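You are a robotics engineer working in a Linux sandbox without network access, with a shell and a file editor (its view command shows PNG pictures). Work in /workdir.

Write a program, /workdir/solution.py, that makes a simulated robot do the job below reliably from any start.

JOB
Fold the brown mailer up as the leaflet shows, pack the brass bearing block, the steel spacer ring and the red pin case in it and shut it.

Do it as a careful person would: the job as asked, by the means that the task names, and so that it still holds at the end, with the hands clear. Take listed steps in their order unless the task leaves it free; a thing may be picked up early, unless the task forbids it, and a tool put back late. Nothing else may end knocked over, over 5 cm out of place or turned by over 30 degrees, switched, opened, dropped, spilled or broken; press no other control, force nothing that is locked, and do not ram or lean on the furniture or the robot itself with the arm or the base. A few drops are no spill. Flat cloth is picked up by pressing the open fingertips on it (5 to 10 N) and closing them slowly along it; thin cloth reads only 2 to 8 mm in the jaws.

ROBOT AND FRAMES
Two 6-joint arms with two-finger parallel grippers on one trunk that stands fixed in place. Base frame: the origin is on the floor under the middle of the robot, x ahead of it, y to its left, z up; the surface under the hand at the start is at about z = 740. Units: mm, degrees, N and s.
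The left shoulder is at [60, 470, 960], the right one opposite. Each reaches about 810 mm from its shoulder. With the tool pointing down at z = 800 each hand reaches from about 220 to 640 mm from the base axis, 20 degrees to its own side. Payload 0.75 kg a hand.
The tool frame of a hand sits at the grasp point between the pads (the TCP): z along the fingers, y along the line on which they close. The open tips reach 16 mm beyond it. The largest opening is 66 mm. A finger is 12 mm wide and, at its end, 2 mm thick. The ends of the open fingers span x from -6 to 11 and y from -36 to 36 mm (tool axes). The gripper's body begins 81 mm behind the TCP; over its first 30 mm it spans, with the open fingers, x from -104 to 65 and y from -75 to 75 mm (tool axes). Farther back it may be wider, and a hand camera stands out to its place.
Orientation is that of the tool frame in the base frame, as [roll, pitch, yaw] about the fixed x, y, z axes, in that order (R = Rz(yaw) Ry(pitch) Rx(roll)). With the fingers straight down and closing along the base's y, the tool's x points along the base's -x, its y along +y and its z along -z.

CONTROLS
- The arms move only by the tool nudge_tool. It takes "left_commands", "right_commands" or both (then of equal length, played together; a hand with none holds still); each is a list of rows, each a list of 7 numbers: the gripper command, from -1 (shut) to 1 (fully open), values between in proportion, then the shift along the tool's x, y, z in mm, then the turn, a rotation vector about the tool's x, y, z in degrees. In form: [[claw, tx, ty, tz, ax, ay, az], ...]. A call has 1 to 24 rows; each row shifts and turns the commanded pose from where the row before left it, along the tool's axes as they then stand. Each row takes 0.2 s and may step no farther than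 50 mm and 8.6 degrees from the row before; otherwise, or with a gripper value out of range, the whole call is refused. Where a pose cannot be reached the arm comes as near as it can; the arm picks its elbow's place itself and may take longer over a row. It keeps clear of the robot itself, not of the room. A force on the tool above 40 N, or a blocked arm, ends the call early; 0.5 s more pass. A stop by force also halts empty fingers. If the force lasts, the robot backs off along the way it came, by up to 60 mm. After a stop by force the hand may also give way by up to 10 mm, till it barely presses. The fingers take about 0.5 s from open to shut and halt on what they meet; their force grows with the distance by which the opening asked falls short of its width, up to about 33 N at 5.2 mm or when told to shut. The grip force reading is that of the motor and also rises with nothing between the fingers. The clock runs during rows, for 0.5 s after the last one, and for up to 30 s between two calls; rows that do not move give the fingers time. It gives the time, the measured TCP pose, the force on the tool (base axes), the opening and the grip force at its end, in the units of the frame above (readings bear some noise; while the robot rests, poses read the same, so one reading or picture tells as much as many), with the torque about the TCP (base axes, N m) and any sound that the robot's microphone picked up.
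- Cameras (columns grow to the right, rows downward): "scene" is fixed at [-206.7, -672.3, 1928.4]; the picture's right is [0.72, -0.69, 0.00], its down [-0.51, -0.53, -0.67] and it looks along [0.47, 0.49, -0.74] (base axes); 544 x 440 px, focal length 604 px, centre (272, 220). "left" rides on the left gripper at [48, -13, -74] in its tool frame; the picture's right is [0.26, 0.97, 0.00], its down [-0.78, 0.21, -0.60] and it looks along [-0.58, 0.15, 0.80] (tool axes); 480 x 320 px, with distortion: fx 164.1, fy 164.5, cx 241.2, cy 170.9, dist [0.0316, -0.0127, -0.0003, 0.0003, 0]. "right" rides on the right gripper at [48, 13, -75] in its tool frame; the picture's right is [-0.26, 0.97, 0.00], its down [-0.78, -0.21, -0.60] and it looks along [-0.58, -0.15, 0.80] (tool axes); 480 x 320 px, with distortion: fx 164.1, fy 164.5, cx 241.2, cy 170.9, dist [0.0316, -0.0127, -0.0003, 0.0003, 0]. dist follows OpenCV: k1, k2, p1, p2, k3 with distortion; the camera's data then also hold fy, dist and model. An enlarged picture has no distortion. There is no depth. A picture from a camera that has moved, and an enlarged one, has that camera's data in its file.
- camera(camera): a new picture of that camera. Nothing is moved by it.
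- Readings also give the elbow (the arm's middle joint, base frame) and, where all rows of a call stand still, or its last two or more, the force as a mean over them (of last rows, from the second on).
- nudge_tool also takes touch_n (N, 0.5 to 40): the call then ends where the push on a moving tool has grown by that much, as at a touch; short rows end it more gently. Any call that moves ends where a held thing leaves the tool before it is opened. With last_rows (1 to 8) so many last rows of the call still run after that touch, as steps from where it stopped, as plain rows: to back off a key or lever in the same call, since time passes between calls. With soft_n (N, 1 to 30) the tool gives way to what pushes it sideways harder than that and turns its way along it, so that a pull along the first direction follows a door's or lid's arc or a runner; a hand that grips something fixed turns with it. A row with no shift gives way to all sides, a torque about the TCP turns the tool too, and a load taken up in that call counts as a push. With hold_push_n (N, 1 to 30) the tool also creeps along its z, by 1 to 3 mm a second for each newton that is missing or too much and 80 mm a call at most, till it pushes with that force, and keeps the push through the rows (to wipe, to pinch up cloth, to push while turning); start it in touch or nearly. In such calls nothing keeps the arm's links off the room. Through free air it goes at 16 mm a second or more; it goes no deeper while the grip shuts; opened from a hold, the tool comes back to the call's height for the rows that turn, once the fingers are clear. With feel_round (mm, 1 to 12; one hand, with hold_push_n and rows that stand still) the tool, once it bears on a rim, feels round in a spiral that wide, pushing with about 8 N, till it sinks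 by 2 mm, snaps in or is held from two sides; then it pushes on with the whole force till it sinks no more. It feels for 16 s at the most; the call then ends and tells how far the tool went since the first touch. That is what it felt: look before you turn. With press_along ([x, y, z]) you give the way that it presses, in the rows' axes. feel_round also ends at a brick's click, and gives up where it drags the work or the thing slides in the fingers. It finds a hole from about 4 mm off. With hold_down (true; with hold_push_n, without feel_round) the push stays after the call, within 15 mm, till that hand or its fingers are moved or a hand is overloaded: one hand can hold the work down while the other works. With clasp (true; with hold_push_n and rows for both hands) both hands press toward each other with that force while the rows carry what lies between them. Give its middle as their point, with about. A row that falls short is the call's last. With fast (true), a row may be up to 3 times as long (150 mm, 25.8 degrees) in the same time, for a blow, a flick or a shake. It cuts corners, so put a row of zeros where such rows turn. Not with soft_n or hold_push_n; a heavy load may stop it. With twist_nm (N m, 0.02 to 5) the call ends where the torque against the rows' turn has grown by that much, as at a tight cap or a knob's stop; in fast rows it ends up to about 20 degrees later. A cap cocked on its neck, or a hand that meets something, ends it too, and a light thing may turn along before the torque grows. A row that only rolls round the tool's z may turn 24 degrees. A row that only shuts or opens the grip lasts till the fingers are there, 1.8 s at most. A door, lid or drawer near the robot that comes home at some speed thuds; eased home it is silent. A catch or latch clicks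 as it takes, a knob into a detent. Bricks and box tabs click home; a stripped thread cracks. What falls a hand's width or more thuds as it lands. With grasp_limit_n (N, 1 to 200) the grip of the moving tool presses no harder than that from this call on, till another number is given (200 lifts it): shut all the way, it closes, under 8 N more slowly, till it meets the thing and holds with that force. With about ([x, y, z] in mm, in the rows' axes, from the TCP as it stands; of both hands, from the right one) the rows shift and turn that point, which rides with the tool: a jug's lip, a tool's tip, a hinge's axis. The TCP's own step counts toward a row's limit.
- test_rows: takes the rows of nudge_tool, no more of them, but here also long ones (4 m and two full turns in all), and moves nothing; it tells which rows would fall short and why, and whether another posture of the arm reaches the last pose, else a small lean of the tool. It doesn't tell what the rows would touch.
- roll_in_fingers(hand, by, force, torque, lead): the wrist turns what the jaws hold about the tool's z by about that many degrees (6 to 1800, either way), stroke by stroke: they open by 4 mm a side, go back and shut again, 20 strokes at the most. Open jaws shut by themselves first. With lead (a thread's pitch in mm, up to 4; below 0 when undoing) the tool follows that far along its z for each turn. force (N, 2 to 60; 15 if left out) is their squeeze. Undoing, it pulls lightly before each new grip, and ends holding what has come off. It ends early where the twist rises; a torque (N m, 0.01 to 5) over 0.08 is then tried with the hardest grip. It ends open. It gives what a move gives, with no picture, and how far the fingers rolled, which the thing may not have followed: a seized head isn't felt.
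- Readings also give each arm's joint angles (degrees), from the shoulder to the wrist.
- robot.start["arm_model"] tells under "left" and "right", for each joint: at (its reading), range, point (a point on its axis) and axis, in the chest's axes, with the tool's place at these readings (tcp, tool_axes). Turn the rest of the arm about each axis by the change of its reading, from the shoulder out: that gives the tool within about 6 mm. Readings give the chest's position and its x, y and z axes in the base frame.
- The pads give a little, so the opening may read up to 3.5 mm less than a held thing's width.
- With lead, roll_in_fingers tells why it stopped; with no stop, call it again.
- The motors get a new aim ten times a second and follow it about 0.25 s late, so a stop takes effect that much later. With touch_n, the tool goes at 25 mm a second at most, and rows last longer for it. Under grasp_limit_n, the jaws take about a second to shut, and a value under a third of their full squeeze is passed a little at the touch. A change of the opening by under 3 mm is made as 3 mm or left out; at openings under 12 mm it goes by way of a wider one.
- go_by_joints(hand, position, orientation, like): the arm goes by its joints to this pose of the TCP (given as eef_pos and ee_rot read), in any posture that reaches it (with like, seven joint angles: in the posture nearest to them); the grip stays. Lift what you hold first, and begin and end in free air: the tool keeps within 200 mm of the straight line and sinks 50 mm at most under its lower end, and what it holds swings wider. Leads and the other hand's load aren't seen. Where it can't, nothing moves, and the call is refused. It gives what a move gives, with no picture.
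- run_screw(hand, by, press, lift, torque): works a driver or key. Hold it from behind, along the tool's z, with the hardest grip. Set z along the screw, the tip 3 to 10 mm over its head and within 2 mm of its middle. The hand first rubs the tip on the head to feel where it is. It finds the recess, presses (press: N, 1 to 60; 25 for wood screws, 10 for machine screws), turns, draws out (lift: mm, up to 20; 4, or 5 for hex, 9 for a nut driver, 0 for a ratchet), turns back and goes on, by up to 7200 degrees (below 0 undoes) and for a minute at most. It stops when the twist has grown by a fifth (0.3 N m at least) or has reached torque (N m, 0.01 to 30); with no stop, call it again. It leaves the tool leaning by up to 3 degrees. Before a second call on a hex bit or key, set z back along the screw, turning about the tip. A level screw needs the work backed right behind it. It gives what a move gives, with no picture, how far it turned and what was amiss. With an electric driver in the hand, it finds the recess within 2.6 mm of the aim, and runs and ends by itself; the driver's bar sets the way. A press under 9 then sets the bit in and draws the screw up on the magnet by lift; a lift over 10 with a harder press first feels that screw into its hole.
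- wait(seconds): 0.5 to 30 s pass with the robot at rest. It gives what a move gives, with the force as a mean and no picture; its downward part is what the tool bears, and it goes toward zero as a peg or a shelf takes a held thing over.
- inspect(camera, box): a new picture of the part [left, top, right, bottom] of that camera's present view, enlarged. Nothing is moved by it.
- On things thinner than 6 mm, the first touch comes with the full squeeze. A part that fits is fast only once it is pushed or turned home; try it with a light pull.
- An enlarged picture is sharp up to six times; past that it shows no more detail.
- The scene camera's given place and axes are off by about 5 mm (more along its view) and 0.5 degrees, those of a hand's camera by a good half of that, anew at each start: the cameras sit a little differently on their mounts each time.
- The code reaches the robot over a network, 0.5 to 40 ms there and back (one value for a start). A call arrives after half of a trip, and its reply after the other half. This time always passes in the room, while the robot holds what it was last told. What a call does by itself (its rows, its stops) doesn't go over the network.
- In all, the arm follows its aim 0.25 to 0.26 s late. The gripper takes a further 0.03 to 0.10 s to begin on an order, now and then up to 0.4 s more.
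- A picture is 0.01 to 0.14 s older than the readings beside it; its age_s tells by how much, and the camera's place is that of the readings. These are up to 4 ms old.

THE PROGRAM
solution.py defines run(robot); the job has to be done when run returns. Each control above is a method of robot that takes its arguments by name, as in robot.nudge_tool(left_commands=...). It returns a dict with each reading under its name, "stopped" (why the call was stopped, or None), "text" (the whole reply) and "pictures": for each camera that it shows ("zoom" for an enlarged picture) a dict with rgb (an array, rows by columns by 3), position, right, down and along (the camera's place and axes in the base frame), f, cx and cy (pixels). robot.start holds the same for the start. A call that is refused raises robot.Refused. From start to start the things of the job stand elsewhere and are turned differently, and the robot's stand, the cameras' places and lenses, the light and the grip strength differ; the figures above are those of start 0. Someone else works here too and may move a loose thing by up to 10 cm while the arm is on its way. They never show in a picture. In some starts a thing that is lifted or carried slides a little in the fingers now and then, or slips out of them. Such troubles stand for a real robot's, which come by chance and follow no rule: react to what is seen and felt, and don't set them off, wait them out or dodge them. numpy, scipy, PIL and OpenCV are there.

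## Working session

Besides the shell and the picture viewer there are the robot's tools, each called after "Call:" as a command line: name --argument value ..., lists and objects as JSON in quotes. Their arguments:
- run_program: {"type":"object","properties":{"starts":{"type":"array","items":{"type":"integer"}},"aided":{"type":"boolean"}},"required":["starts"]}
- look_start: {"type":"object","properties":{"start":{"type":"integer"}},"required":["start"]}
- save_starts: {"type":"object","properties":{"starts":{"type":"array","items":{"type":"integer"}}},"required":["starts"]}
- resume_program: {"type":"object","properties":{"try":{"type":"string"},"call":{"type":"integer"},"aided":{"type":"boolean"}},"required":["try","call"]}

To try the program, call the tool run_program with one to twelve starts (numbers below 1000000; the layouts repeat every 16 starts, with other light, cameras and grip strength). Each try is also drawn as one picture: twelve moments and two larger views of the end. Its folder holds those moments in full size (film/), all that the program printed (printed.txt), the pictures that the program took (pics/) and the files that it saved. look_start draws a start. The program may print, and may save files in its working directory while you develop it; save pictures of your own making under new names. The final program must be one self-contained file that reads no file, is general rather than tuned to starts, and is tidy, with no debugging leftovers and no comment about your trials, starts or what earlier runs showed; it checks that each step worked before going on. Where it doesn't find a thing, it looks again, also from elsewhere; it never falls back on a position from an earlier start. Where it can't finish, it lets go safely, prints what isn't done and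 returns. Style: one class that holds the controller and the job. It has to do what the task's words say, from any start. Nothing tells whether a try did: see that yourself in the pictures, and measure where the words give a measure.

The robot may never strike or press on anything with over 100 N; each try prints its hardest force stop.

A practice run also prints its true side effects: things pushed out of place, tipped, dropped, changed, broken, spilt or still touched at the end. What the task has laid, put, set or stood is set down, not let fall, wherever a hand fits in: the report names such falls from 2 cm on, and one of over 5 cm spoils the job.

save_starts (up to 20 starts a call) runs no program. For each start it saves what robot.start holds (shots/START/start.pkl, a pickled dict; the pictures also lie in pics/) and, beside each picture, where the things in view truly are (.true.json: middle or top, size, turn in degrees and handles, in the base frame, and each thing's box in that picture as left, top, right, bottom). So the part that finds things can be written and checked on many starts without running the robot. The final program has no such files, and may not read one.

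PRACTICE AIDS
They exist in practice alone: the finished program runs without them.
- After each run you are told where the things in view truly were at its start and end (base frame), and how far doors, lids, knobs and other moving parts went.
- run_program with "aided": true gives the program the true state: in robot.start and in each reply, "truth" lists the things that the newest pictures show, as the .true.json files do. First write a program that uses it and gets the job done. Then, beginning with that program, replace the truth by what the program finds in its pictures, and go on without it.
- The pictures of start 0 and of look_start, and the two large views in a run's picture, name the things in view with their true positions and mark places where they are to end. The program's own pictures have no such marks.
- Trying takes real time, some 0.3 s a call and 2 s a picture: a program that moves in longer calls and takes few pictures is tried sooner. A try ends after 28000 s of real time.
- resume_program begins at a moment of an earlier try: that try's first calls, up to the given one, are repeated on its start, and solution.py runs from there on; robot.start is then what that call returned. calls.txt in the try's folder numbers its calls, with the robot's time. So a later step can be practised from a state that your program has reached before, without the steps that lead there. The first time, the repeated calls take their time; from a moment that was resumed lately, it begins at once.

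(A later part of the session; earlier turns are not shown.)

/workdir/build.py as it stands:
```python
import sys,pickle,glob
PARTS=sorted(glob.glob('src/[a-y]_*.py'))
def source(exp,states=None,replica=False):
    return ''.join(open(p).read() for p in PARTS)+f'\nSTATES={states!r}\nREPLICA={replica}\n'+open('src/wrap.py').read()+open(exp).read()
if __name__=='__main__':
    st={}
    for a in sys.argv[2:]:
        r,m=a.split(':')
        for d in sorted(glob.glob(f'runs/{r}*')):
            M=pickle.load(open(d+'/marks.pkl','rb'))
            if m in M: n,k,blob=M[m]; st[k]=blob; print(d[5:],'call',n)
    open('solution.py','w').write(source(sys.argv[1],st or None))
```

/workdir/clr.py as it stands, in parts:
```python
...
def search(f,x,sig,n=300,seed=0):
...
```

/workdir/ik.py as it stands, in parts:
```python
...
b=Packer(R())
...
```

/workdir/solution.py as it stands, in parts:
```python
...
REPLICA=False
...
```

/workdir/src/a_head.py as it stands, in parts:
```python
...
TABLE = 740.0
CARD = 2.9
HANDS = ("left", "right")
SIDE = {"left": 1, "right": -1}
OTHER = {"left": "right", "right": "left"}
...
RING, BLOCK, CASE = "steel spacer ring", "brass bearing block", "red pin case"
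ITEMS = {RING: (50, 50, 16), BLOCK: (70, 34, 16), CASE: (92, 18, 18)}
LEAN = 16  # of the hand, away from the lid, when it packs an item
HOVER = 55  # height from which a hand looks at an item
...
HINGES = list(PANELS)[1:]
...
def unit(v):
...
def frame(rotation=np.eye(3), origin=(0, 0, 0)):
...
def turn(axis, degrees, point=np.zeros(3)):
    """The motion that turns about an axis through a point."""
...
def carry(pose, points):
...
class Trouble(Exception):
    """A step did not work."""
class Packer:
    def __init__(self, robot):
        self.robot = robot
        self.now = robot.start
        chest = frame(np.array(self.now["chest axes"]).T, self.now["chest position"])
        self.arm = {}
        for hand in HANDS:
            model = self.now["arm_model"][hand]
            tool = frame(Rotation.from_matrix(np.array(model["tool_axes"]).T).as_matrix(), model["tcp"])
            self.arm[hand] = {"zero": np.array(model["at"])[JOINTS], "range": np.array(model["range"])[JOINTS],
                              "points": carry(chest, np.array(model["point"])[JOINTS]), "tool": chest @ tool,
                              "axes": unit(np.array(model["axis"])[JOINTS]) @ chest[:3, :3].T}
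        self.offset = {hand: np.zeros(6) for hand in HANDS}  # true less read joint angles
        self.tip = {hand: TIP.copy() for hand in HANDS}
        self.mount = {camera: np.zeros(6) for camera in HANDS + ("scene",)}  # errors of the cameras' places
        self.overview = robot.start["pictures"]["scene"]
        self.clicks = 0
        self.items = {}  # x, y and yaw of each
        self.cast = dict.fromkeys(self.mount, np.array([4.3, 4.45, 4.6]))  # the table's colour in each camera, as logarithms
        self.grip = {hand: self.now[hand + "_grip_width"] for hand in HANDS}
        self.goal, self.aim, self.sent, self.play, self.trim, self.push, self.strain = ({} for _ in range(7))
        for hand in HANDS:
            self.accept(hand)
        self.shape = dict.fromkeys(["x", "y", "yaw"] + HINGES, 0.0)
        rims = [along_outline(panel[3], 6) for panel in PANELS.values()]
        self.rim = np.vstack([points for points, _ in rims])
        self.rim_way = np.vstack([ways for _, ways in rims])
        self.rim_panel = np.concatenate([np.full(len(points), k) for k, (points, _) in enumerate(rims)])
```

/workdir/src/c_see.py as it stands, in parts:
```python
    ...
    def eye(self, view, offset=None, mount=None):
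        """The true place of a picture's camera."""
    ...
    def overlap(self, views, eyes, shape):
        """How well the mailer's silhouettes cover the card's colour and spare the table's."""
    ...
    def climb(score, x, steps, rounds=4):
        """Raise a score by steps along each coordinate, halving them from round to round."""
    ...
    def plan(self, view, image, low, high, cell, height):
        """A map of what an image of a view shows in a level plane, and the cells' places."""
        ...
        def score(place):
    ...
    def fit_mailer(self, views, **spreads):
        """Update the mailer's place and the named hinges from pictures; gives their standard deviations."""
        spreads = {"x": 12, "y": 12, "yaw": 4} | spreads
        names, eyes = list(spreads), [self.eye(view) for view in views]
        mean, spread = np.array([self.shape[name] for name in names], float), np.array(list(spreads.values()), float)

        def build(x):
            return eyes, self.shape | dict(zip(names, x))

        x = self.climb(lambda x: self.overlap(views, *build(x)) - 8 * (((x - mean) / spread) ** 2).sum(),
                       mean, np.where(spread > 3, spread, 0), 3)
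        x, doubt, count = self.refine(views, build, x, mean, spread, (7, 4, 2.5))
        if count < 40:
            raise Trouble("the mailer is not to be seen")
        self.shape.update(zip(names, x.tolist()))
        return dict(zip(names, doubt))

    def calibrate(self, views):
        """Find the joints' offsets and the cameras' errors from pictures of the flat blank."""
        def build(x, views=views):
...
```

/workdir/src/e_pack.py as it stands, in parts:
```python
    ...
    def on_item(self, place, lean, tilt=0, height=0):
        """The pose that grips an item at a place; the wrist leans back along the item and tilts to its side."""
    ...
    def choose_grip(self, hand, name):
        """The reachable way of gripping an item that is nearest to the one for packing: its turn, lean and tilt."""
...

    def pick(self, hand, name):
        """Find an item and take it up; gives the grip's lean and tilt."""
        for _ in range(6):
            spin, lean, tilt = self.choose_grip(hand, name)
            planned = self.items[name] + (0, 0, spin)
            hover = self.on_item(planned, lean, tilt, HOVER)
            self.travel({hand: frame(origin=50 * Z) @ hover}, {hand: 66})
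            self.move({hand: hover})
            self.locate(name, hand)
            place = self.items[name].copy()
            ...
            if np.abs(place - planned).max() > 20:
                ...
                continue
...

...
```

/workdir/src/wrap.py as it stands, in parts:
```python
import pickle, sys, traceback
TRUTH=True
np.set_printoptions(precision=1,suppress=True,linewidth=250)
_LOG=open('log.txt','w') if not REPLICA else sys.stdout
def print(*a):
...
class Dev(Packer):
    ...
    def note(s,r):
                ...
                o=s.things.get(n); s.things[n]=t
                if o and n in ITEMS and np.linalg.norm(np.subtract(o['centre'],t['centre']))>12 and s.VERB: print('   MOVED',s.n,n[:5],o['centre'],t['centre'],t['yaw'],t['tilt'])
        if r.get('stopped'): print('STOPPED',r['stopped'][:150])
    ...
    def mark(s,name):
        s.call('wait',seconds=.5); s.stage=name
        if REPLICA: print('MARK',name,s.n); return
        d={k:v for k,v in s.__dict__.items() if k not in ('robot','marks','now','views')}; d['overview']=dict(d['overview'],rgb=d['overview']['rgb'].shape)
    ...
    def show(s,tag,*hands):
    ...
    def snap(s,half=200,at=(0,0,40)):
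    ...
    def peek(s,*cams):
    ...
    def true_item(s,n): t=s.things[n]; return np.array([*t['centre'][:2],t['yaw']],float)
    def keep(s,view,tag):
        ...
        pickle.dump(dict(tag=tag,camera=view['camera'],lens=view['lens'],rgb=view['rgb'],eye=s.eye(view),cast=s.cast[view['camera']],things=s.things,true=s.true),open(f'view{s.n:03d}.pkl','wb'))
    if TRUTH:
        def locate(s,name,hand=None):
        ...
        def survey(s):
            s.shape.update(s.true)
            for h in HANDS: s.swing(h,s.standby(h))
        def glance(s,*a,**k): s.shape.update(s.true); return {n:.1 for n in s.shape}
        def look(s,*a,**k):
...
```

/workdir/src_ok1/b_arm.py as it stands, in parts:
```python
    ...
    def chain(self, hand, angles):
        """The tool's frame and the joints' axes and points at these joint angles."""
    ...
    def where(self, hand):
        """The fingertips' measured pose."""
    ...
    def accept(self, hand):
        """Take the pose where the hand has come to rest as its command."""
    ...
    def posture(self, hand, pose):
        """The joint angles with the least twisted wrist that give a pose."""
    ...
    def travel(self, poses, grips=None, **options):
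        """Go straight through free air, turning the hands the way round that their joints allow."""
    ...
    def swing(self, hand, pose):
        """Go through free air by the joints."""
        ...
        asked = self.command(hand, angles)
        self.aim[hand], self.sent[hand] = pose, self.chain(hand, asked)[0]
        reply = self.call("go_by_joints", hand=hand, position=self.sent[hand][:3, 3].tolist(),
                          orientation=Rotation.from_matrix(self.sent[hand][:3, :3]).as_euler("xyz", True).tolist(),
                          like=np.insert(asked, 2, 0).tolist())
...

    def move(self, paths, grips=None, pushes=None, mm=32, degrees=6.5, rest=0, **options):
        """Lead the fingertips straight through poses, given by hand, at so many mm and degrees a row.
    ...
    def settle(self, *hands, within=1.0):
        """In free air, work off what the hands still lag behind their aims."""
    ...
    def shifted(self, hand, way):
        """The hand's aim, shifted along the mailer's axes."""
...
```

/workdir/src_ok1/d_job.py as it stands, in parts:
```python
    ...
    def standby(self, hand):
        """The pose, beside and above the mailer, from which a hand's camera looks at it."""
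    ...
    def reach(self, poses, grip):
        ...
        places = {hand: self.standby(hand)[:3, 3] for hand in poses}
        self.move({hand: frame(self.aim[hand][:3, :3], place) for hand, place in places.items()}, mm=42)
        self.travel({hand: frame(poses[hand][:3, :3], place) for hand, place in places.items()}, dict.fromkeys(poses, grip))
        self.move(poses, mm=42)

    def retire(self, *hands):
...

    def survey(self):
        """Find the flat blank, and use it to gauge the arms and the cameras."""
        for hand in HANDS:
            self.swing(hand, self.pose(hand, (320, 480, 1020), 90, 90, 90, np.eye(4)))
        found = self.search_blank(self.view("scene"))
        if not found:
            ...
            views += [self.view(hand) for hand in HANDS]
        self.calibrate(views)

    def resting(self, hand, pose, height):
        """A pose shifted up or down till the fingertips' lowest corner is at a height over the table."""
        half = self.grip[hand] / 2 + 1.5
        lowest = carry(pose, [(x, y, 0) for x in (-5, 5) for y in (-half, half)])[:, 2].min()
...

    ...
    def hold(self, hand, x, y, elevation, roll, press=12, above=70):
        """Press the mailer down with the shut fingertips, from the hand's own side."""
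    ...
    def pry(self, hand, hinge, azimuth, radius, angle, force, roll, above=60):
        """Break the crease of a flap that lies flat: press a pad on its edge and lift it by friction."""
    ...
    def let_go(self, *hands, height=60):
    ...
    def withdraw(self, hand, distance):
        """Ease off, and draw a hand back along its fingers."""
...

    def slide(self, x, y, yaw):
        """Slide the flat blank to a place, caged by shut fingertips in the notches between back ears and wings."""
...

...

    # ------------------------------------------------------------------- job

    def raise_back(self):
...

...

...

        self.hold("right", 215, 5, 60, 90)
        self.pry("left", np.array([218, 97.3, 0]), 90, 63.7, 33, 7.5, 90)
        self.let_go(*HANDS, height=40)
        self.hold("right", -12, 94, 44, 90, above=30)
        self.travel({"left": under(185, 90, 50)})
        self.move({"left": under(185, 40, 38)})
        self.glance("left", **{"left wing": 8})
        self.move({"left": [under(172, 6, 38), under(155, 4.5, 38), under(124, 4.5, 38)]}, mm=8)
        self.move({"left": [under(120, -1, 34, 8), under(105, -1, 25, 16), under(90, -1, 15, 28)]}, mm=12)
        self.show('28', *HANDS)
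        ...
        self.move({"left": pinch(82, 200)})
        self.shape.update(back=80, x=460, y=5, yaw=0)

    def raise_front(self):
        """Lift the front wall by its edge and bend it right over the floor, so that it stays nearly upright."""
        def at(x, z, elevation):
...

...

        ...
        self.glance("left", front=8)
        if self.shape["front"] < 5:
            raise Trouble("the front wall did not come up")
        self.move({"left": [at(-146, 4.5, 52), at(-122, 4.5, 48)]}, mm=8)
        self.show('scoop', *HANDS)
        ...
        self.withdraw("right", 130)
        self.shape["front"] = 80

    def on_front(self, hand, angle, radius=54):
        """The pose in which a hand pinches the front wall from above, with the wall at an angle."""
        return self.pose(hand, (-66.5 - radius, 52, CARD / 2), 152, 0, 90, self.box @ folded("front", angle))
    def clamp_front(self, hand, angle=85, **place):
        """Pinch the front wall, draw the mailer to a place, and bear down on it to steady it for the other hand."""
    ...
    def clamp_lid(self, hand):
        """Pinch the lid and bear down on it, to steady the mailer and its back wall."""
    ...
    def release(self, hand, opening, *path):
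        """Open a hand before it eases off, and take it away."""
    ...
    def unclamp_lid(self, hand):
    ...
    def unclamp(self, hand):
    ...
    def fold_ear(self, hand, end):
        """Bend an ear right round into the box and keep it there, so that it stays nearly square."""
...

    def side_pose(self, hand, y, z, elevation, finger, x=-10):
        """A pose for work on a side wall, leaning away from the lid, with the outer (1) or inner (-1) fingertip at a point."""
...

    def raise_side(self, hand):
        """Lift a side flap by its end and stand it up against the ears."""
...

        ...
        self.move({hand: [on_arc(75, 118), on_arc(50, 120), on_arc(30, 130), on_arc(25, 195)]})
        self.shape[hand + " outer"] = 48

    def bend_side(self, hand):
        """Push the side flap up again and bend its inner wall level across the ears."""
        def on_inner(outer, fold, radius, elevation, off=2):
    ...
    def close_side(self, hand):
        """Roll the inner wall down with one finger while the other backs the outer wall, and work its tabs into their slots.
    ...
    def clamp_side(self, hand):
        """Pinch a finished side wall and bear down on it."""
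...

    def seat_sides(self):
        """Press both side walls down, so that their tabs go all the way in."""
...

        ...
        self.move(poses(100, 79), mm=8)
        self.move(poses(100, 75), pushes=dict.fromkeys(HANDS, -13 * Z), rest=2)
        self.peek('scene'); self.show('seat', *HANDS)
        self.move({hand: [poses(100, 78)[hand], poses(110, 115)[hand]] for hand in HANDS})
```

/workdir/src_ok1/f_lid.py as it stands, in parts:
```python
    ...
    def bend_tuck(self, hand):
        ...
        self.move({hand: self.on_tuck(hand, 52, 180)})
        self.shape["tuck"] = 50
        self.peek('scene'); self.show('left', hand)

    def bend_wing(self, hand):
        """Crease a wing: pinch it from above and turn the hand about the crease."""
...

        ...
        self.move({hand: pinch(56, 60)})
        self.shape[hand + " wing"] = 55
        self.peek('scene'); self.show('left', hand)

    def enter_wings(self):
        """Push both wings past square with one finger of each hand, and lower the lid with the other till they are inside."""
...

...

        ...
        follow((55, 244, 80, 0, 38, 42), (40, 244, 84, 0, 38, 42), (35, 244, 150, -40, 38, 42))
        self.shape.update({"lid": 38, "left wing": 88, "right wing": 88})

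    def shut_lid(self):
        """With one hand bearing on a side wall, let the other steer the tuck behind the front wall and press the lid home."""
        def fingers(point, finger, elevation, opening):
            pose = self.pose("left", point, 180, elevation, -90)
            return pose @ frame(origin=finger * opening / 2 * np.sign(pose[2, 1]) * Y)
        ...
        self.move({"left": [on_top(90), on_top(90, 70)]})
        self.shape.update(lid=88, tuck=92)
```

```bash
cd /workdir; cp -r src src_ok2; python3 - <<'E'
def sub(p,a,b,n=1):
    s=open(p).read(); assert s.count(a)>=1,(p,a); open(p,'w').write(s.replace(a,b) if n==0 else s.replace(a,b,n))
def between(p,a,b,new):
    s=open(p).read(); i=s.index(a); j=s.index(b,i) if b else len(s); open(p,'w').write(s[:i]+new+s[j:])
A,B,C,D,P,L=('src/'+n for n in 'a_head.py b_arm.py c_see.py d_job.py e_pack.py f_lid.py'.split())
sub(A,'''        self.clicks = 0
''','''        self.clicks = 0
        self.adrift = set()  # hands whose commanded pose is in doubt after a stop
        self.load = None  # the item being carried
''')
sub(B,'''        self.aim[hand], self.sent[hand] = pose, self.chain(hand, asked)[0]
''','''        self.aim[hand], self.sent[hand] = pose, self.chain(hand, asked)[0]
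        self.adrift.discard(hand)
''')
sub(B,'''            self.accept(hand)
            raise Trouble(f"the {hand} arm was stopped''','''            self.accept(hand)
            self.adrift.add(hand)
            raise Trouble(f"the {hand} arm was stopped''')
sub(B,'''                row, stumbles = re.search(r"row (\\d+)", stop), stumbles + 1
                if stumbles > 2 or not row or''','''                self.adrift.update(rows)
                row, stumbles = re.search(r"row (\\d+)", stop), stumbles + 1
                if stumbles > 2 or self.load or not row or''')
sub(C,'''        x = self.climb(lambda x: self.overlap(views, *build(x)) - 8 * (((x - mean) / spread) ** 2).sum(),
                       mean, np.where(spread > 3, spread, 0), 3)
''','''        def score(x):
            return self.overlap(views, *build(x)) - 8 * (((x - mean) / spread) ** 2).sum()

        x = self.climb(score, mean, np.r_[spread[:3], 0 * spread[3:]], 1)
        for k in range(3, len(x)):
            x = max([x] + [np.r_[x[:k], angle, x[k + 1:]] for angle in range(0, 100, 14)], key=score)
        x = self.climb(score, x, np.where(spread > 3, np.minimum(spread, 12), 0), 3)
''')
sub(D,'''        self.move({hand: frame(self.aim[hand][:3, :3], place) for hand, place in places.items()}, mm=42)
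''','''        self.move({hand: frame(self.aim[hand][:3, :3], place) for hand, place in places.items()}, mm=42)
        for hand in self.adrift & set(poses):
            self.swing(hand, self.standby(hand))
''')
sub(D,'''    def survey(self):
        """Find the flat blank, and use it to gauge the arms and the cameras."""
        for hand in HANDS:
            self.swing(hand, self.pose(hand, (320, 480, 1020), 90, 90, 90, np.eye(4)))
''','''    def overlook(self):
        """Take both hands up to the table's sides; gives pictures of the whole table."""
        for hand in HANDS:
            self.swing(hand, self.pose(hand, (320, 480, 1020), 90, 90, 90, np.eye(4)))
        return self.table_views()

    def table_views(self):
        return [self.view("scene", (480, 300 * s, TABLE)) for s in (1, -1)] + [self.view(hand) for hand in HANDS]

    def survey(self):
        """Find the flat blank, use it to gauge the arms and the cameras, and find the items."""
        table = self.overlook()
''')
sub(D,'''        self.calibrate(views)
''','''        self.calibrate(views)
        for name in ITEMS:
            if not self.spot(name, *table):
                self.find(name)
''')
between(D,'    def slide(','    # ------------------------------------------------------------------- job','''    def in_notch(self, hand, along, across, height):
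        """The pose of shut fingertips between back ear and wing: upright, but for a lean that the arm's reach needs."""
        pose = self.pose(hand, (along, across, 0), 90, 90, 90)
        inward = (self.arm[hand]["points"][0] - pose[:3, 3]) * (1, 1, 0)
        lean = np.clip((np.linalg.norm(inward) - 510) / 3.3, 0, 50)
        return self.resting(hand, turn(np.cross(Z, unit(inward)), lean, pose[:3, 3]) @ pose, height)

    def slide(self, x, y, yaw):
        """Slide the flat blank to a place, caged by the fingertips of both hands."""
        def poses(along, across, heights):
            return {hand: self.in_notch(hand, along, across, height) for hand, height in zip(HANDS, np.broadcast_to(heights, 2))}

        self.grip = dict.fromkeys(HANDS, 0)
        self.travel(poses(148.5, 139, 60))
        self.move(poses(148.5, 139, 9))
        self.settle(*HANDS, within=1.5)
        self.move(poses(148.5, 139, -2), mm=4)
        table = np.array([(self.where(hand) - self.aim[hand])[2, 3] for hand in HANDS]) - 2
        self.show('down', *HANDS)
        self.move({hand: [poses(148.5, 139, table)[hand], pose] for hand, pose in poses(143, 120, table).items()}, mm=5)
        self.show('in', *HANDS)
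        start = dict(self.shape)
        for share in (0.5, 1):
            self.shape.update(x=x, y=start["y"] + share * (y - start["y"]), yaw=start["yaw"] + share * (yaw - start["yaw"]))
            self.move(poses(143, 120, table), mm=10, degrees=3)
            self.show('slid', *HANDS)
        self.move({hand: [poses(145, 127, 5)[hand], poses(146, 132, 70)[hand]] for hand in HANDS})

''')
between(P,'    def pick(',None,'''    def find(self, name, hand=None):
        """Look for an item with a hand that is near it, then from more and more other places."""
        for rise in (0, 80) if hand else ():
            self.let_go(hand, height=rise)
            if self.spot(name, self.view(hand)):
                return
        self.retire(*HANDS)
        if self.spot(name, *self.table_views()) or self.spot(name, *self.overlook()):
            return
        for stance in (((450, 330, 1000), 90, 80, 90), ((340, 90, 1000), 120, 70, 60), ((330, 330, 980), 90, 75, 180)):
            for hand in HANDS:
                self.swing(hand, self.pose(hand, *stance, np.eye(4)))
                found = self.spot(name, self.view(hand))
                self.swing(hand, self.standby(hand))
                if found:
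                    return
        raise Trouble(f"the {name} is not to be seen")

    def nearest_hand(self, name):
        return "left" if self.items[name][1] > self.shape["y"] else "right"

    def pick(self, hand, name):
        """Take an item up, looking at it on the way down; gives the grip's lean and tilt."""
        def seen(plan):
            """The item's place, turned as the plan, if it still lies near that."""
            self.find(name, hand)
            x, y, yaw = self.items[name]
            place = np.array([x, y, plan[2] + (name != RING) * ((yaw - plan[2] + 90) % 180 - 90)])
            if np.abs(place - plan).max() < 22 and self.aim[hand][2, 3] < TABLE + HOVER + 20:
                return place

        for _ in range(6):
            spin, lean, tilt = self.choose_grip(hand, name)
            place = self.items[name] + (0, 0, spin)
            self.travel({hand: self.on_item(place, lean, tilt, HOVER + 50)}, {hand: 66})
            for height in (HOVER, 24):
                self.move({hand: self.on_item(place, lean, tilt, height)})
                place = seen(place)
                if place is None:
                    break
            else:
                self.move({hand: self.on_item(place, lean, tilt, 22)})
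                self.settle(hand, within=1.5)
                self.move({hand: self.on_item(place, lean, tilt, 0.6 * abs(tilt))}, mm=12)
                self.show('down', hand)
                if (self.where(hand) - self.aim[hand])[2, 3] < 7:
                    self.move({}, {hand: 0}, rest=3, grasp_limit_n=200)
                    if self.holds(hand):
                        self.load = name
                        self.move({hand: self.on_item(place, lean, tilt, 22)}, mm=16)
                        return lean, tilt
                    self.move({}, {hand: 66}, rest=1)
                self.let_go(hand, height=HOVER)
                self.find(name, hand)
            if self.aim[hand][2, 3] < TABLE + HOVER + 40:
                self.let_go(hand, height=50)
        raise Trouble(f"the {name} could not be picked up")

    def holds(self, hand):
        return self.now[hand + "_grip_width"] > 11

    def put(self, hand, place, lean, tilt, floor, opening, above):
        """Set the carried item down and leave it."""
        self.move({hand: self.on_item(place, lean, tilt, floor + 12)}, mm=24)
        self.move({hand: self.on_item(place, lean, tilt, floor - 1 + 0.3 * abs(tilt))}, mm=6)
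        self.show('set', hand)
        self.items[self.load], self.load = np.array(place, float), None
        self.move({}, {hand: opening}, rest=1)
        self.move({hand: self.on_item(place, lean, tilt, above)})

    def park(self, hand, lean, tilt):
        """Set the carried item down at the table's side, turned so that it can be packed from there."""
        name = self.load
        others = [self.items[other][:2] for other in ITEMS if other != name]
        spots = [np.array([x, SIDE[hand] * 435]) for x in (470, 380, 550, 320)]
        spot = max(spots, key=lambda spot: min(120, *(np.linalg.norm(spot - other) for other in others)))
        place = min(([*spot, flip - 40 * SIDE[hand]] for flip in (0, 180)),
                    key=lambda place: abs(self.posture(hand, self.on_item(place, lean, tilt, 22))[5] - self.goal[hand][5]))
        self.travel({hand: self.on_item(place, lean, tilt, 32)})
        self.put(hand, place, lean, tilt, 0, 66, HOVER)
        self.find(name, hand)
        self.let_go(hand, height=50)

    def set_aside(self, name):
        """See to it that an item lies clear of the room which the folding needs."""
        hand = self.nearest_hand(name)
        if abs(self.items[name][1]) < 395:
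            self.park(hand, *self.pick(hand, name))
            self.travel({hand: self.standby(hand)})
        if abs(self.items[name][1]) < 395:
            raise Trouble(f"the {name} is still in the way")

    def is_packed(self, name):
        return (np.abs(carry(np.linalg.inv(self.box), (*self.items[name][:2], 0))[:2]) < (62, 97)).all()

    def pack(self, name, x, y):
        """Put an item on the mailer's floor."""
        def over(x, y, height):
            return self.on_item([*carry(self.box, (x, y, 0))[:2], self.shape["yaw"]], LEAN, 0, height)

        if self.is_packed(name):
            return
        hand = self.nearest_hand(name)
        s = SIDE[hand]
        grip = self.pick(hand, name)
        if grip != (LEAN, 0):
            self.park(hand, *grip)
            self.pick(hand, name)
        self.move({hand: self.shifted(hand, s * Y * max(0, 340 - s * (self.aim[hand][1, 3] - self.shape["y"])))})
        self.travel({hand: over(x - 10, 330 * s, 30)})
        self.move({hand: [over(x - 14, 250 * s, 40), over(x - 14, 180 * s, 96), over(x - 14, y, 96), over(x, y, 96)]})
        self.settle(hand, within=2)
        self.show('over', hand)
        self.put(hand, [*carry(self.box, (x, y, 0))[:2], self.shape["yaw"]], LEAN, 0, CARD, ITEMS[name][1] + 9, 100)
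        self.move({}, {hand: 66}, rest=1)
        seen = self.spot(name, self.view(hand))
        self.move({hand: [over(x - 14, y, 110), over(x - 14, 300 * s, 110)]}, mm=42)
        self.retire(hand)
        if not seen:
            self.find(name)
        if not self.is_packed(name):
            raise Trouble(f"the {name} is not in the mailer")
''')
sub(D,'''        self.hold("right", 215, 5, 60, 90)
        self.pry("left", np.array([218, 97.3, 0]), 90, 63.7, 33, 7.5, 90)
        self.let_go(*HANDS, height=40)
''','''        if self.shape["left wing"] < 7:
            self.hold("right", 215, 5, 60, 90)
            self.glance("left")
            self.pry("left", np.array([218, 97.3, 0]), 90, 63.7, 33, 7.5, 90)
            self.let_go(*HANDS, height=40)
''')
sub(D,'''        self.glance("left", **{"left wing": 8})
''','''        self.glance("left", **{"left wing": 8})
        self.require("left wing", 5)
''')
sub(D,'''        self.shape.update(back=80, x=460, y=5, yaw=0)
''','''        self.shape.update(back=80, x=460, y=5, yaw=0)
        self.look(back=8, lid=5)
        self.require("back", 66)
''')
sub(D,'''        if self.shape["front"] < 5:
            raise Trouble("the front wall did not come up")
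''','''        self.require("front", 4.5)
''')
sub(D,'''        self.shape["front"] = 80
''','''        self.shape["front"] = 80
        self.look(front=8, back=4)
        self.require("front", 66)
''')
sub(D,'''    def resting(self''','''    def require(self, hinge, low, high=180):
        if not low <= self.shape[hinge] <= high:
            raise Trouble(f"the {hinge} panel stands at {self.shape[hinge]:.0f} degrees")

    def resting(self''')
sub(D,'''    def side_pose(self''','''    def fold_ears(self, hand):
        ears = {f"{hand} {end} ear": 10 for end in ("front", "back")}
        self.clamp_front(OTHER[hand], x=450, y=0, yaw=0)
        self.glance(hand, front=4)
        for end in ("front", "back"):
            if self.shape[f"{hand} {end} ear"] < 65:
                self.fold_ear(hand, end)
        self.unclamp(OTHER[hand])
        self.look(front=5, back=5, **ears)
        for ear in ears:
            self.require(ear, 65)

    def side_pose(self''')
sub(D,'''        self.shape[hand + " outer"] = 48
''','''        self.shape[hand + " outer"] = 48
        self.glance(hand, **{hand + " outer": 10, hand + " top": 8})
        self.require(hand + " outer", 30)
''')
sub(D,'''    def seat_sides(self):''','''    def fold_side(self, hand):
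        """Make a double side wall, with the other hand steadying the mailer."""
        other = OTHER[hand]
        first = self.shape[other + " outer"] < 80
        if first:
            self.clamp_front(other, 92, x=450, y=0, yaw=0)
        else:
            self.clamp_side(other)
        self.glance(hand)
        if self.shape[hand + " outer"] < 30:
            self.raise_side(hand)
        self.bend_side(hand)
        if first:
            self.unclamp(other)
            self.retire(other)
            self.glance(other, back=5, front=4)
            self.clamp_lid(other)
        self.close_side(hand)
        self.retire(hand)
        if first:
            self.unclamp_lid(other)
        else:
            self.move({other: self.aim[other]})
            self.release(other, 40, self.shifted(other, 80 * Z))
        self.look(front=4, back=4, **{hand + " outer": 4})
        self.require(hand + " outer", 82)

    def seat_sides(self):''')
sub(D,'''self.move(poses(100, 75), pushes=dict.fromkeys(HANDS, -13 * Z), rest=2)''','''self.move(poses(100, 76), pushes=dict.fromkeys(HANDS, -12 * Z), rest=2)''')
sub(D,'''poses(110, 115)[hand]] for hand in HANDS})
''','''poses(110, 115)[hand]] for hand in HANDS})
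        self.look(front=3, back=3, lid=4)
''')
sub(L,'''        self.shape["tuck"] = 50
        self.peek('scene'); self.show('left', hand)
''','''        self.shape["tuck"] = 50
        self.look(lid=5, tuck=10)
        self.require("tuck", 30)
''')
sub(L,'''        self.shape[hand + " wing"] = 55
        self.peek('scene'); self.show('left', hand)
''','''        self.shape[hand + " wing"] = 55
        self.look(lid=4, **{hand + " wing": 10})
        self.require(hand + " wing", 35)
''')
sub(L,'''        self.shape.update({"lid": 38, "left wing": 88, "right wing": 88})
''','''        self.shape.update({"lid": 38, "left wing": 88, "right wing": 88})
        self.look(lid=16, tuck=8, **{hand + " wing": 6 for hand in HANDS})
        self.require("lid", 30)
        for hand in HANDS:
            self.require(hand + " wing", 78)
''')
sub(L,'''        self.shape.update(lid=88, tuck=92)
''','''        self.shape.update(lid=88, tuck=92)
        self.look(lid=30)
        self.require("lid", 85)
''')
open('src/g_work.py','w').write('''
    # -------------------------------------------------------------- whole job

    def centre_blank(self):
        for _ in range(4):
            self.look()
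            if max(abs(self.shape["x"] - 285), abs(self.shape["y"]) / 2, 2 * abs(self.shape["yaw"])) < 9:
                return
            self.slide(285, 0, 0)
        raise Trouble("the blank does not slide into place")

    def back_off(self):
        """Let go of everything and take the hands away."""
        self.load = None
        for hand in HANDS:
            self.accept(hand)
        self.move({}, {hand: min(66, self.now[hand + "_grip_width"] + 25) for hand in HANDS}, rest=2, grasp_limit_n=200)
        for hand in HANDS:
            if np.linalg.norm((self.aim[hand] - self.standby(hand))[:3, 3]) > 30:
                self.withdraw(hand, 90)
        self.adrift.update(HANDS)
        self.retire(*HANDS)

    def steps(self):
        """The job's steps in their order: what each does, its method and that method's arguments."""
        return ([("find the things", self.survey)]
                + [(f"set the {name} aside", self.set_aside, name) for name in ITEMS]
                + [("centre the blank", self.centre_blank), ("raise the back wall", self.raise_back),
                   ("raise the front wall", self.raise_front)]
                + [(f"fold the {hand} ears in", self.fold_ears, hand) for hand in HANDS[::-1]]
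                + [(f"fold the {hand} side wall", self.fold_side, hand) for hand in HANDS]
                + [("seat the side walls", self.seat_sides)]
                + [(f"pack the {name}", self.pack, name, *place) for name, place in PLACES.items()]
                + [("bend the tuck", self.bend_tuck, "left")]
                + [(f"bend the {hand} wing", self.bend_wing, hand) for hand in HANDS]
                + [("put the wings in", self.enter_wings), ("shut the lid", self.shut_lid)])
''')
sub(A,'''LEAN = 16''','''PLACES = {RING: (-22, 7), CASE: (5, 54), BLOCK: (5, -45)}  # on the mailer's floor
LEAN = 16''')
W='src/wrap.py'
sub(W,"if o and n in ITEMS and np.linalg.norm(np.subtract(o['centre'],t['centre']))>12 and s.VERB:","if o and n!=s.__dict__.get('load') and np.linalg.norm(np.subtract(o['centre'],t['centre']))>(12 if n in ITEMS else 2) and s.VERB:")
between(W,"    if TRUTH:","    if REPLICA:","""    def spot(s,name,*views):
        if REPLICA: s.items[name]=s.true_item(name); return True
        r=super().spot(name,*views); t=s.things.get(name)
        if not r:
            for v in views[-1:]: s.keep(v,name)
        if t and (not r or np.abs((s.items[name]-s.true_item(name))[:2]).max()>9 or t['tilt']>5): print('   spot',s.n,name[:5],r,s.items.get(name),t['centre'],t['yaw'],t['tilt'])
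        return r
    def chain_steps(s,last=99,tries=2):
        s.done=s.__dict__.get('done',0)
        for k,(what,step,*a) in enumerate(s.steps()):
            if k<s.done or k>last: continue
            if REPLICA and k==0: continue
            for t in range(tries):
                try: step(*a); break
                except (Trouble,s.robot.Refused) as e:
                    print('TROUBLE',k,what,':',str(e)[:140],'@',[f'{f.name}:{f.lineno}' for f in traceback.extract_tb(e.__traceback__)][1:4]); s.peek('scene'); s.show('all',*HANDS); s.snap()
                    if t==tries-1: return
                    s.back_off()
                    if a and a[0] in ITEMS: s.find(a[0])
                    if k: s.glance(*HANDS,**{h:10 for h in HINGES if 'inner' not in h and (s.shape[h]>3 or h in ('front','back'))})
            s.done=k+1; s.mark(str(k))
        s.peek('scene'); s.show('all'); print('ALL DONE',[(n[:5],carry(np.linalg.inv(s.box),s.things[n]['centre']).round(),s.things[n]['tilt']) for n in ITEMS])
""")
sub(W,"""            s.shape.update(s.true)
            for h in HANDS: s.swing(h,s.standby(h))""","""            s.shape.update(s.true); s.items={n:s.true_item(n) for n in ITEMS}
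            for h in HANDS: s.swing(h,s.standby(h))
        def view(s,*a): pass""")
sub(W,"TRUTH=True\n","")
E
cat > dev/all.py <<'E'
def experiment(b): b.chain_steps()
E
cat > /tmp/t2.py <<'E'
from ik import *
import builtins
b.grip=dict.fromkeys(HANDS,0)
for x,y,a in [(324,143,-34),(312,-20,-27),(292,-37,-28),(302,-67,6),(290,65,16),(288,120,-34),(239,14,-9),(310,34,-36),(288,14,26),(296,87,-16),(285,0,0),(330,-70,-36),(330,100,30)]:
    b.shape.update(x=x,y=y,yaw=a); o=[]
    for h in HANDS:
        for z in (60,-2):
            P=b.in_notch(h,148.5,139,z)
            try: o.append(b.posture(h,P).round().astype(int))
            except Trouble: o.append('X')
        o.append(round(np.degrees(np.arccos(-P[2,2]))))
    builtins.print(x,y,a,*o[1:3],*o[4:],'X' in map(str,o))
for st in (((450, 330, 1000), 90, 80, 90), ((340, 90, 1000), 120, 70, 60), ((330, 330, 980), 90, 75, 180)):
    builtins.print(b.posture('left',b.pose('left',*st,np.eye(4))).round())
E
PYTHONPATH=. python3 /tmp/t2.py
```

```text
Traceback (most recent call last):
  File "/tmp/t2.py", line 1, in <module>
    from ik import *
  File "/workdir/ik.py", line 5, in <module>
    g={}; exec(compile(source('/tmp/none.py',None,True),'src','exec'),g); globals().update({k:v for k,v in g.items() if k!='print' and not k.startswith('__')})
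          ~~~~^^^^^^^^^^^^^^^^^^^^^^^^^^^^^^^^^^^^^^^^^^^^^^^^^^^^^^^^^^
  File "src", line 4, in <module>
ModuleNotFoundError: No module named 'cv2'
```

```bash
cd /workdir; cp /tmp/t2.py t2.py; python3 t2.py
```

```text
324 143 -34 [32 47 78  0 43 -2] 12 [53 47 77  0 54 87] 2 False
312 -20 -27 [44 50 78  0 17 17] 34 [ 39  33 105   0  42  65] 0 False
292 -37 -28 [47 50 78  0 17 18] 35 [ 39  30 113   0  38  66] 0 False
302 -67 6 [45 47 77  0 48 51] 8 [35 45 82  0 54 29] 0 False
290 65 16 [ 34  33 107   0  41  50] 0 [47 49 79  0 24 31] 28 False
288 120 -34 [37 47 77  0 49  2] 7 [55 42 87  0 51 89] 0 False
239 14 -9 [44 44 83  0 53 35] 0 [47 37 97  0 46 55] 0 False
310 34 -36 [42 49 79  0 22  6] 30 [ 46  34 104   0  42  82] 0 False
288 14 26 [ 41  32 108   0  40  67] 0 [45 48 79  0 26 19] 27 False
296 87 -16 [35 47 76  0 56 19] 0 [48 47 76  0 56 64] 1 False
285 0 0 [41 46 80  0 55 41] 0 [41 46 80  0 55 41] 0 False
330 -70 -36 [47 60 65  0  5 11] 50 [ 33  28 116   0  36  69] 0 False
330 100 30 [ 28  29 115   0  37  58] 0 [48 61 63  1  6 18] 50 False
[15.  9. 87. 10. 81. 13.]
[52.  9. 90.  3. 62. 51.]
[ 17. -13. 118.  15.  71. 102.]
```

```bash
cd /workdir; sed -i 's/np.linalg.norm(inward) - 510/np.linalg.norm(inward) - 535/' src/d_job.py; cat > dev/x1.py <<'E'
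def experiment(b): b.chain_steps(4)
E
(python3 rs2.py dev/x1.py "" "at=(310,34,-36),mu_f=1.2,keep=False" | cut -c1-170 | grep -v MARK) & (python3 rs2.py dev/x1.py "" "at=(290,65,16),mu_f=1.2,keep=False" | cut -c1-170| grep -v MARK > /tmp/b.txt); wait; cat /tmp/b.txt
```

```text
 14 down      l[147 139  2] e[-1.3 0.1 2. ] f[-8 2 9] g-2 r[148 -139  0] e[-0.3 -0.4 2. ] f[1 1 10] g-2 box(-0,-0,0) 
 15 in        l[143 126  2] e[-0.1 5.5 0. ] f[4 1 -2] g-2 r[148 -139  0] e[5.2 -19.  0. ] f[-1 -27 16] g-1 box(-0,-0,-0) 
 16 slid      l[145 119  6] e[1.9 -1.2 5.5] f[-17  8  2] g-2 r[141 -121  0] e[-1.9 -0.8 0.1] f[-9 -14  7] g-2 box(21,38,-11) 
 17 slid      l[144 120  3] e[1.2 -0.5 2.9] f[12 -12 -4] g-2 r[141 -120  0] e[-1.6 -0.3 0.3] f[-15 -13  6] g-2 box(48,56,-20) 
 27 down      l[148 139  1] e[-0.1 -0.  2. ] f[-22  7  8] g-2 r[148 -140  0] e[-0.3 -0.6 2. ] f[1 1 8] g-2 box(-0,-0,0) 
 28 in        l[144 124  1] e[1.4 4.4 0.1] f[-8 4 0] g-2 r[148 -126  0] e[5.4 -6.1 0. ] f[-8 -20  7] g-2 box(1,5,-0) 
 29 slid      l[144 120  3] e[1.2 -0.2 2.9] f[16 -9 -4] g-2 r[146 -120  3] e[2.6 -0.  2.8] f[10 14 -4] g-2 box(38,37,-10) 
 30 slid      l[145 120  3] e[1.9 0.2 3. ] f[14 -12 -4] g-2 r[137 -115  3] e[-5.9 5.5 2.7] f[-16 -12  8] g-2 box(45,54,-17) 
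 40 down      l[148 139  1] e[-0.1 -0.  2. ] f[-22  8  8] g-2 r[148 -140  0] e[-0.4 -0.6 2. ] f[1 0 8] g-2 box(0,-0,0) 
 41 in        l[145 124  1] e[2.2 4.3 0.2] f[-3 2 0] g-2 r[149 -126  0] e[5.6 -6.3 0. ] f[-9 -20  7] g-2 box(2,5,-0) 
 42 slid      l[145 120  3] e[1.6 0.4 2.9] f[16 -9 -4] g-2 r[146 -120  3] e[2.7 -0.3 2.8] f[11 14 -4] g-2 box(34,32,-8) 
 43 slid      l[145 121  3] e[2.3 0.6 3. ] f[14 -12 -4] g-2 r[137 -114  3] e[-5.9 5.9 2.7] f[-16 -12  8] g-2 box(39,50,-15) 
 53 down      l[148 139  0] e[-0.1 -0.  2. ] f[-22  9  7] g-2 r[148 -140  0] e[-0.4 -0.5 2. ] f[1 0 8] g-2 box(0,-0,0) 
 54 in        l[146 124  1] e[2.5 4.2 0.2] f[3 0 -1] g-2 r[149 -127  0] e[5.6 -7.  0. ] f[-10 -20  7] g-2 box(2,5,-0) 
 55 slid      l[145 121  3] e[2. 0.9 2.9] f[15 -9 -4] g-2 r[146 -120  3] e[2.7 -0.4 2.9] f[11 14 -4] g-2 box(31,30,-7) 
 56 slid      l[146 121  3] e[2.7 1.2 2.9] f[14 -12 -4] g-2 r[137 -114  3] e[-5.7 5.7 2.8] f[-16 -12  8] g-2 box(35,48,-13) 
TROUBLE 4 centre the blank : the blank does not slide into place @ ['centre_blank:1312']
 57 all       l[148 133 72] e[1.6 0.6 2.2] f[-4 3 -5] g-2 r[147 -132  72] e[0.5 0.5 2. ] f[-4 -3 -5] g-2 box(35,48,-13) 
 74 down      l[148 139  0] e[-0.7 0.3 2. ] f[1 0 8] g-2 r[148 -140  0] e[-0.4 -0.5 2. ] f[1 0 8] g-2 box(0,-0,0) 
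 75 in        l[147 135  0] e[4.4 14.6 -0. ] f[17 -4 0] g-2 r[148 -127  0] e[5.4 -7.2 0. ] f[-11 -20  7] g-2 box(-0,2,0) 
 76 slid      l[145 121  3] e[2.4 1.3 2.9] f[16 -10 -4] g-2 r[146 -120  3] e[2.6 -0.4 2.8] f[12 14 -4] g-2 box(23,23,-6) 
 77 slid      l[146 121  3] e[2.6 1.1 2.9] f[14 -12 -4] g-2 r[139 -118  0] e[-3.6 1.9 0. ] f[-15 -12  6] g-2 box(25,43,-12) 
 87 down      l[148 139  0] e[-0.7 0.3 2. ] f[1 0 8] g-2 r[148 -140  0] e[-0.4 -0.5 2. ] f[1 0 8] g-2 box(0,0,0) 
 88 in        l[147 133  0] e[4.2 12.7 -0. ] f[-20 13  6] g-2 r[149 -129  0] e[5.6 -9.  0. ] f[-11 -20  7] g-2 box(-0,1,0) 
 89 slid      l[145 121  3] e[2.4 1.4 2.8] f[16 -10 -4] g-2 r[145 -121  2] e[2. -0.6 2.4] f[12 14 -4] g-2 box(13,17,-4) 
 90 slid      l[146 122  3] e[2.9 1.6 2.8] f[14 -12 -4] g-2 r[140 -117  1] e[-3.5 2.8 1.3] f[-15 -12  7] g-2 box(15,36,-9) 
100 down      l[148 139  0] e[-0.6 0.3 2. ] f[1 0 8] g-2 r[148 -139  0] e[-0.4 -0.5 2. ] f[1 0 8] g-2 box(-0,-0,0) 
101 in        l[148 132  0] e[4.7 12.5 0. ] f[-18 13  6] g-2 r[149 -130  0] e[5.8 -9.9 0. ] f[-11 -20  8] g-2 box(-0,1,0) 
102 slid      l[146 121  3] e[2.5 1.4 2.8] f[15 -11 -4] g-2 r[146 -121  2] e[2.7 -1.3 2.4] f[12 14 -4] g-2 box(7,14,-3) 
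103 slid      l[146 122  3] e[2.9 1.6 2.8] f[14 -12 -4] g-2 r[141 -118  3] e[-1.9 2.2 2.7] f[-15 -13  8] g-2 box(8,30,-7) 
113 down      l[148 139  0] e[-0.6 0.3 2. ] f[1 0 8] g-2 r[148 -139  0] e[-0.4 -0.5 2. ] f[1 0 8] g-2 box(0,0,0) 
114 in        l[148 132  0] e[4.9 12.3 0. ] f[-17 14  6] g-2 r[149 -129  0] e[5.9 -8.9 0. ] f[-11 -18  7] g-2 box(1,2,-0) 
115 slid      l[146 122  3] e[2.6 1.6 2.8] f[15 -11 -4] g-2 r[147 -123  2] e[3.9 -2.6 2.3] f[12 13 -4] g-2 box(3,11,-2) 
116 slid      l[146 121  3] e[2.7 1.4 2.8] f[14 -12 -4] g-2 r[146 -120  5] e[3.2 0.4 4.8] f[-13 -12  3] g-2 box(4,25,-5) 
TROUBLE 4 centre the blank : the blank does not slide into place @ ['centre_blank:1312']
117 all       l[148 133 72] e[2. 1.1 2.1] f[-4 3 -5] g-2 r[148 -133  72] e[1.9 -1.  2.1] f[-4 -3 -5] g-2 box(4,25,-5) 
sim 164 real 18.6
 14 down      l[148 139  0] e[-0.3 0.1 2. ] f[2 -1 10] g-2 r[147 -139  2] e[-1.1 -0.4 1.9] f[-5 -4 9] g-2 box(-0,-0,0) 
 15 in        l[148 139  0] e[5.1 18.7 0.1] f[-10 20 13] g-2 r[147 -139  2] e[4.4 -19.4 -0.1] f[8 0 10] g-2 box(-0,-0,0) 
 16 slid      l[147 127  0] e[3.9 6.9 0. ] f[-10 14  7] g-2 r[145 -120  5] e[2.4 0.2 4.9] f[-13 -9  1] g-2 box(6,3,1) 
 17 slid      l[146 125  0] e[3.4 5.2 0. ] f[-13 14  6] g-2 r[145 -120  3] e[1.6 0.1 3. ] f[12 12 -4] g-2 box(5,2,0) 
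 22 all       box(0,0,-0) 
ALL DONE [('steel', array([335., 474.,   8.]), np.float64(0.0009865106031668887)), ('brass', array([ 305., -486.,    8.]), np.float64(0.0)), ('red p', array([236., 515., 
sim 30 real 3.0
```

```bash
cd /workdir; cat > ed.py <<'E'
def sub(p,a,b,n=1):
    s=open(p).read(); assert s.count(a)>=1,(p,a); open(p,'w').write(s.replace(a,b) if n==0 else s.replace(a,b,n))
def between(p,a,b,new):
    s=open(p).read(); i=s.index(a); j=s.index(b,i) if b else len(s); open(p,'w').write(s[:i]+new+s[j:])
A,B,C,D,P,L,G,W=('src/'+n for n in 'a_head.py b_arm.py c_see.py d_job.py e_pack.py f_lid.py g_work.py wrap.py'.split())
E
python3 - <<'E'
from ed import *
between(D,'    def slide(','    # ------------------------------------------------------------------- job','''    def slide(self, x, y, yaw):
        """Slide the flat blank to a place, caged by fingertips that skim the table, as they would stick on it."""
        def poses(along, across, heights):
            return {hand: self.in_notch(hand, along, across, height) for hand, height in zip(HANDS, np.broadcast_to(heights, 2))}

        def lags():
            return np.array([(self.aim[hand] - self.where(hand))[:3, 3] for hand in HANDS])

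        self.grip = dict.fromkeys(HANDS, 0)
        self.travel(poses(148.5, 139, 60))
        self.move(poses(148.5, 139, 9))
        self.settle(*HANDS, within=1.5)
        self.move(poses(148.5, 139, -2.5), mm=4)
        skim = 0.8 - 2.5 - lags()[:, 2]
        self.show('down', *HANDS)
        heights = skim.copy()
        self.move(poses(148.5, 139, heights))
        start, end = np.array([self.shape[name] for name in ("x", "y", "yaw")]), np.array([x, y, yaw])
        legs = 2 + int(np.linalg.norm((end - start) * (1, 1, 3)) / 15)
        for share, along, across in [(0, 146, 130), (0, 143, 121)] + [(k / legs, 143, 121) for k in range(1, legs + 1)]:
            self.shape.update(zip(("x", "y", "yaw"), (start + share * (end - start)).tolist()))
            self.move(poses(along, across, heights), mm=8)
            self.show('slid', *HANDS)
            too_high, stuck = heights - lags()[:, 2] - skim, np.linalg.norm(lags()[:, :2], axis=1) > 4
            heights -= np.where(stuck & (too_high < 0), -0.8, np.clip(0.7 * too_high, -1, 1.5))
            heights = np.clip(heights, skim - 3, skim + 3)
        self.move({hand: [poses(145, 127, 6)[hand], poses(146, 132, 70)[hand]] for hand in HANDS})

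''')
E
cat > dev/x1.py <<'E'
def experiment(b):
    b.look(); b.slide(285,0,0); b.show('end')
E
(python3 rs2.py dev/x1.py "" "at=(310,34,-36),mu_f=1.2,keep=False" | cut -c1-170 | grep -v MARK) & (python3 rs2.py dev/x1.py "" "at=(290,65,16),mu_f=1.2,keep=False" | cut -c1-170| grep -v MARK > /tmp/b.txt); wait; cat /tmp/b.txt
```

```text
 11 down      l[147 139  2] e[-1.2 0.1 2.5] f[-9 2 9] g-2 r[148 -139  0] e[-0.3 -0.4 2.5] f[1 1 11] g-2 box(-0,-0,0) 
 13 slid      l[145 130  3] e[-0.8 0.1 0.1] f[11 0 -5] g-2 r[146 -133  0] e[0.4 -3.1 -0.8] f[-1 -16  7] g-2 box(-0,-0,0) 
 14 slid      l[143 121  5] e[-0.3 0.1 2. ] f[8 0 -5] g-2 r[143 -124  0] e[0.4 -2.7 -1.3] f[-1 -15  6] g-2 box(-0,0,0) 
 15 slid      l[143 119  4] e[0.2 -1.5 3.4] f[-7 1 -4] g-2 r[142 -122  1] e[-1.5 -1. -0.9] f[-4 -14  5] g-2 box(2,5,-2) 
 16 slid      l[145 121  4] e[2.1 -0.4 4.8] f[-7 1 -4] g-2 r[141 -122  1] e[-2.3 -0.7 -0.4] f[-6 -15  6] g-2 box(6,10,-4) 
 17 slid      l[145 121  4] e[2.4 -0.4 5. ] f[-6 2 -4] g-2 r[140 -122  1] e[-2.8 -0.6 0. ] f[-7 -15  7] g-2 box(10,15,-6) 
 18 slid      l[145 121  4] e[2. -0.5 5.1] f[-9 3 -3] g-2 r[140 -121  1] e[-2.9 -0.3 0.4] f[-9 -15  7] g-2 box(15,20,-8) 
 19 slid      l[145 120  5] e[2.4 -0.9 6.3] f[-15  7  1] g-2 r[140 -121  1] e[-2.8 -0.3 0.6] f[-10 -15  7] g-2 box(22,25,-11) 
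 20 slid      l[147 120  3] e[3.7 -1.2 5.1] f[-18 10  5] g-2 r[140 -122  1] e[-2.6 -0.6 0.5] f[-11 -14  7] g-2 box(28,29,-13) 
 21 slid      l[147 121  3] e[3.5 -0.1 5.1] f[17 -11 -3] g-2 r[141 -122  0] e[-1.6 -0.5 0.1] f[-12 -14  6] g-2 box(32,31,-14) 
 22 slid      l[148 122  3] e[4.6 0.7 5.1] f[16 -12 -3] g-2 r[142 -122  0] e[-1.1 -1.1 -0.3] f[-13 -13  6] g-2 box(38,34,-16) 
 23 slid      l[147 121  3] e[4.3 -0.2 5.1] f[15 -12 -3] g-2 r[142 -123  0] e[-0.7 -1.8 -0.7] f[-15 -13  6] g-2 box(42,35,-17) 
 24 end       box(42,34,-17) 
sim 29 real 4.6
 11 down      l[148 139  0] e[-0.3 0.1 2.5] f[1 0 11] g-2 r[147 -139  2] e[-1.1 -0.4 2.4] f[-6 -5 9] g-2 box(-0,-0,0) 
 13 slid      l[146 131  0] e[-0.5 1.2 -0.8] f[-8 12 6] g-2 r[146 -130  3] e[-0.3 -0.  0.5] f[13 7 -1] g-2 box(-0,-0,0) 
 14 slid      l[143 122  0] e[-0.3 1.2 -1.4] f[-8 11 5] g-2 r[143 -121  4] e[0.1 0.2 1.6] f[8 4 3] g-2 box(-0,-1,-0) 
 15 slid      l[143 123  1] e[0.2 1.9 -1.3] f[-8 12 5] g-2 r[142 -121  2] e[-0.7 -0.4 0.8] f[-6 -3 -4] g-2 box(0,3,-0) 
 16 slid      l[143 123  1] e[0.2 1.9 -1.4] f[-9 12 5] g-2 r[144 -120  5] e[1.1 1. 3.7] f[-5 -4 -4] g-2 box(1,3,-0) 
 17 slid      l[144 124  1] e[0.7 2.5 -0.9] f[-10 12  6] g-2 r[145 -119  5] e[1.7 1.5 5.6] f[-14 -10  2] g-2 box(2,3,0) 
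 18 slid      l[145 126  1] e[1.9 5.4 -0.5] f[-11 14  7] g-2 r[146 -117  3] e[2.6 3.8 5.1] f[-16 -12  6] g-2 box(4,6,0) 
 19 slid      l[146 128  1] e[3.4 6.7 -0.1] f[-12 14  7] g-2 r[146 -117  3] e[2.5 4.5 5.2] f[-16 -13  7] g-2 box(5,8,0) 
 20 slid      l[147 127  1] e[3.7 6. 0.3] f[-12 14  7] g-2 r[145 -118  3] e[1.6 2.5 5.2] f[15 14 -2] g-2 box(5,8,0) 
 21 slid      l[147 128  1] e[4.4 7. 0.7] f[-14 15  7] g-2 r[145 -118  3] e[1.7 2.7 5.2] f[13 13 -2] g-2 box(6,9,0) 
 22 end       box(5,9,0) 
sim 28 real 4.0
```

```bash
cd /workdir; cat > dev/x1.py <<'E'
def slide2(self,x,y,yaw,depth,push=0):
    def poses(along, across, heights):
        return {hand: self.in_notch(hand, along, across, height) for hand, height in zip(HANDS, np.broadcast_to(heights, 2))}
    self.grip = dict.fromkeys(HANDS, 0)
    self.travel(poses(148.5, 139, 60)); self.move(poses(148.5, 139, 9)); self.settle(*HANDS, within=1.5)
    self.move(poses(147, 133, -2.5), mm=4)
    h=np.array([(self.where(hand) - self.aim[hand])[2, 3] for hand in HANDS])-2.5-depth
    self.show('down',*HANDS)
    o=dict(hold_push_n=push) if push else {}
    self.move(poses(147,133,h))
    self.move(poses(143,118,h),mm=4,**o); self.show('in',*HANDS)
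    start, end = np.array([self.shape[name] for name in ("x", "y", "yaw")]), np.array([x, y, yaw])
    for share in (.33,.67,1):
        self.shape.update(zip(("x", "y", "yaw"), (start + share * (end - start)).tolist()))
        self.move(poses(143,118,h),mm=6,degrees=2,**o); self.show('slid',*HANDS)
    self.move({hand: [poses(145, 127, 6)[hand], poses(146, 132, 70)[hand]] for hand in HANDS})
    if push: self.adrift.update(HANDS)
def experiment(b):
    b.chain_steps(3); b.look()
    for v in ('d1','hover','push','d3'):
        for t in ((285,0,0),(300,70,-25),(290,-40,15)):
            print('>>',v,np.round([b.shape[n] for n in ('x','y','yaw')]),t)
            try:
                if v=='hover': b.slide(*t)
                else: slide2(b,*t,{'d1':1,'d3':3,'push':0}[v],1.5*(v=='push'))
            except Exception as e: print('EXC',e); b.back_off()
            b.look(); print('>>   miss',np.round([b.shape[n] for n in ('x','y','yaw')])-t)
E
python3 build.py dev/x1.py
```

```text
(no output)
```

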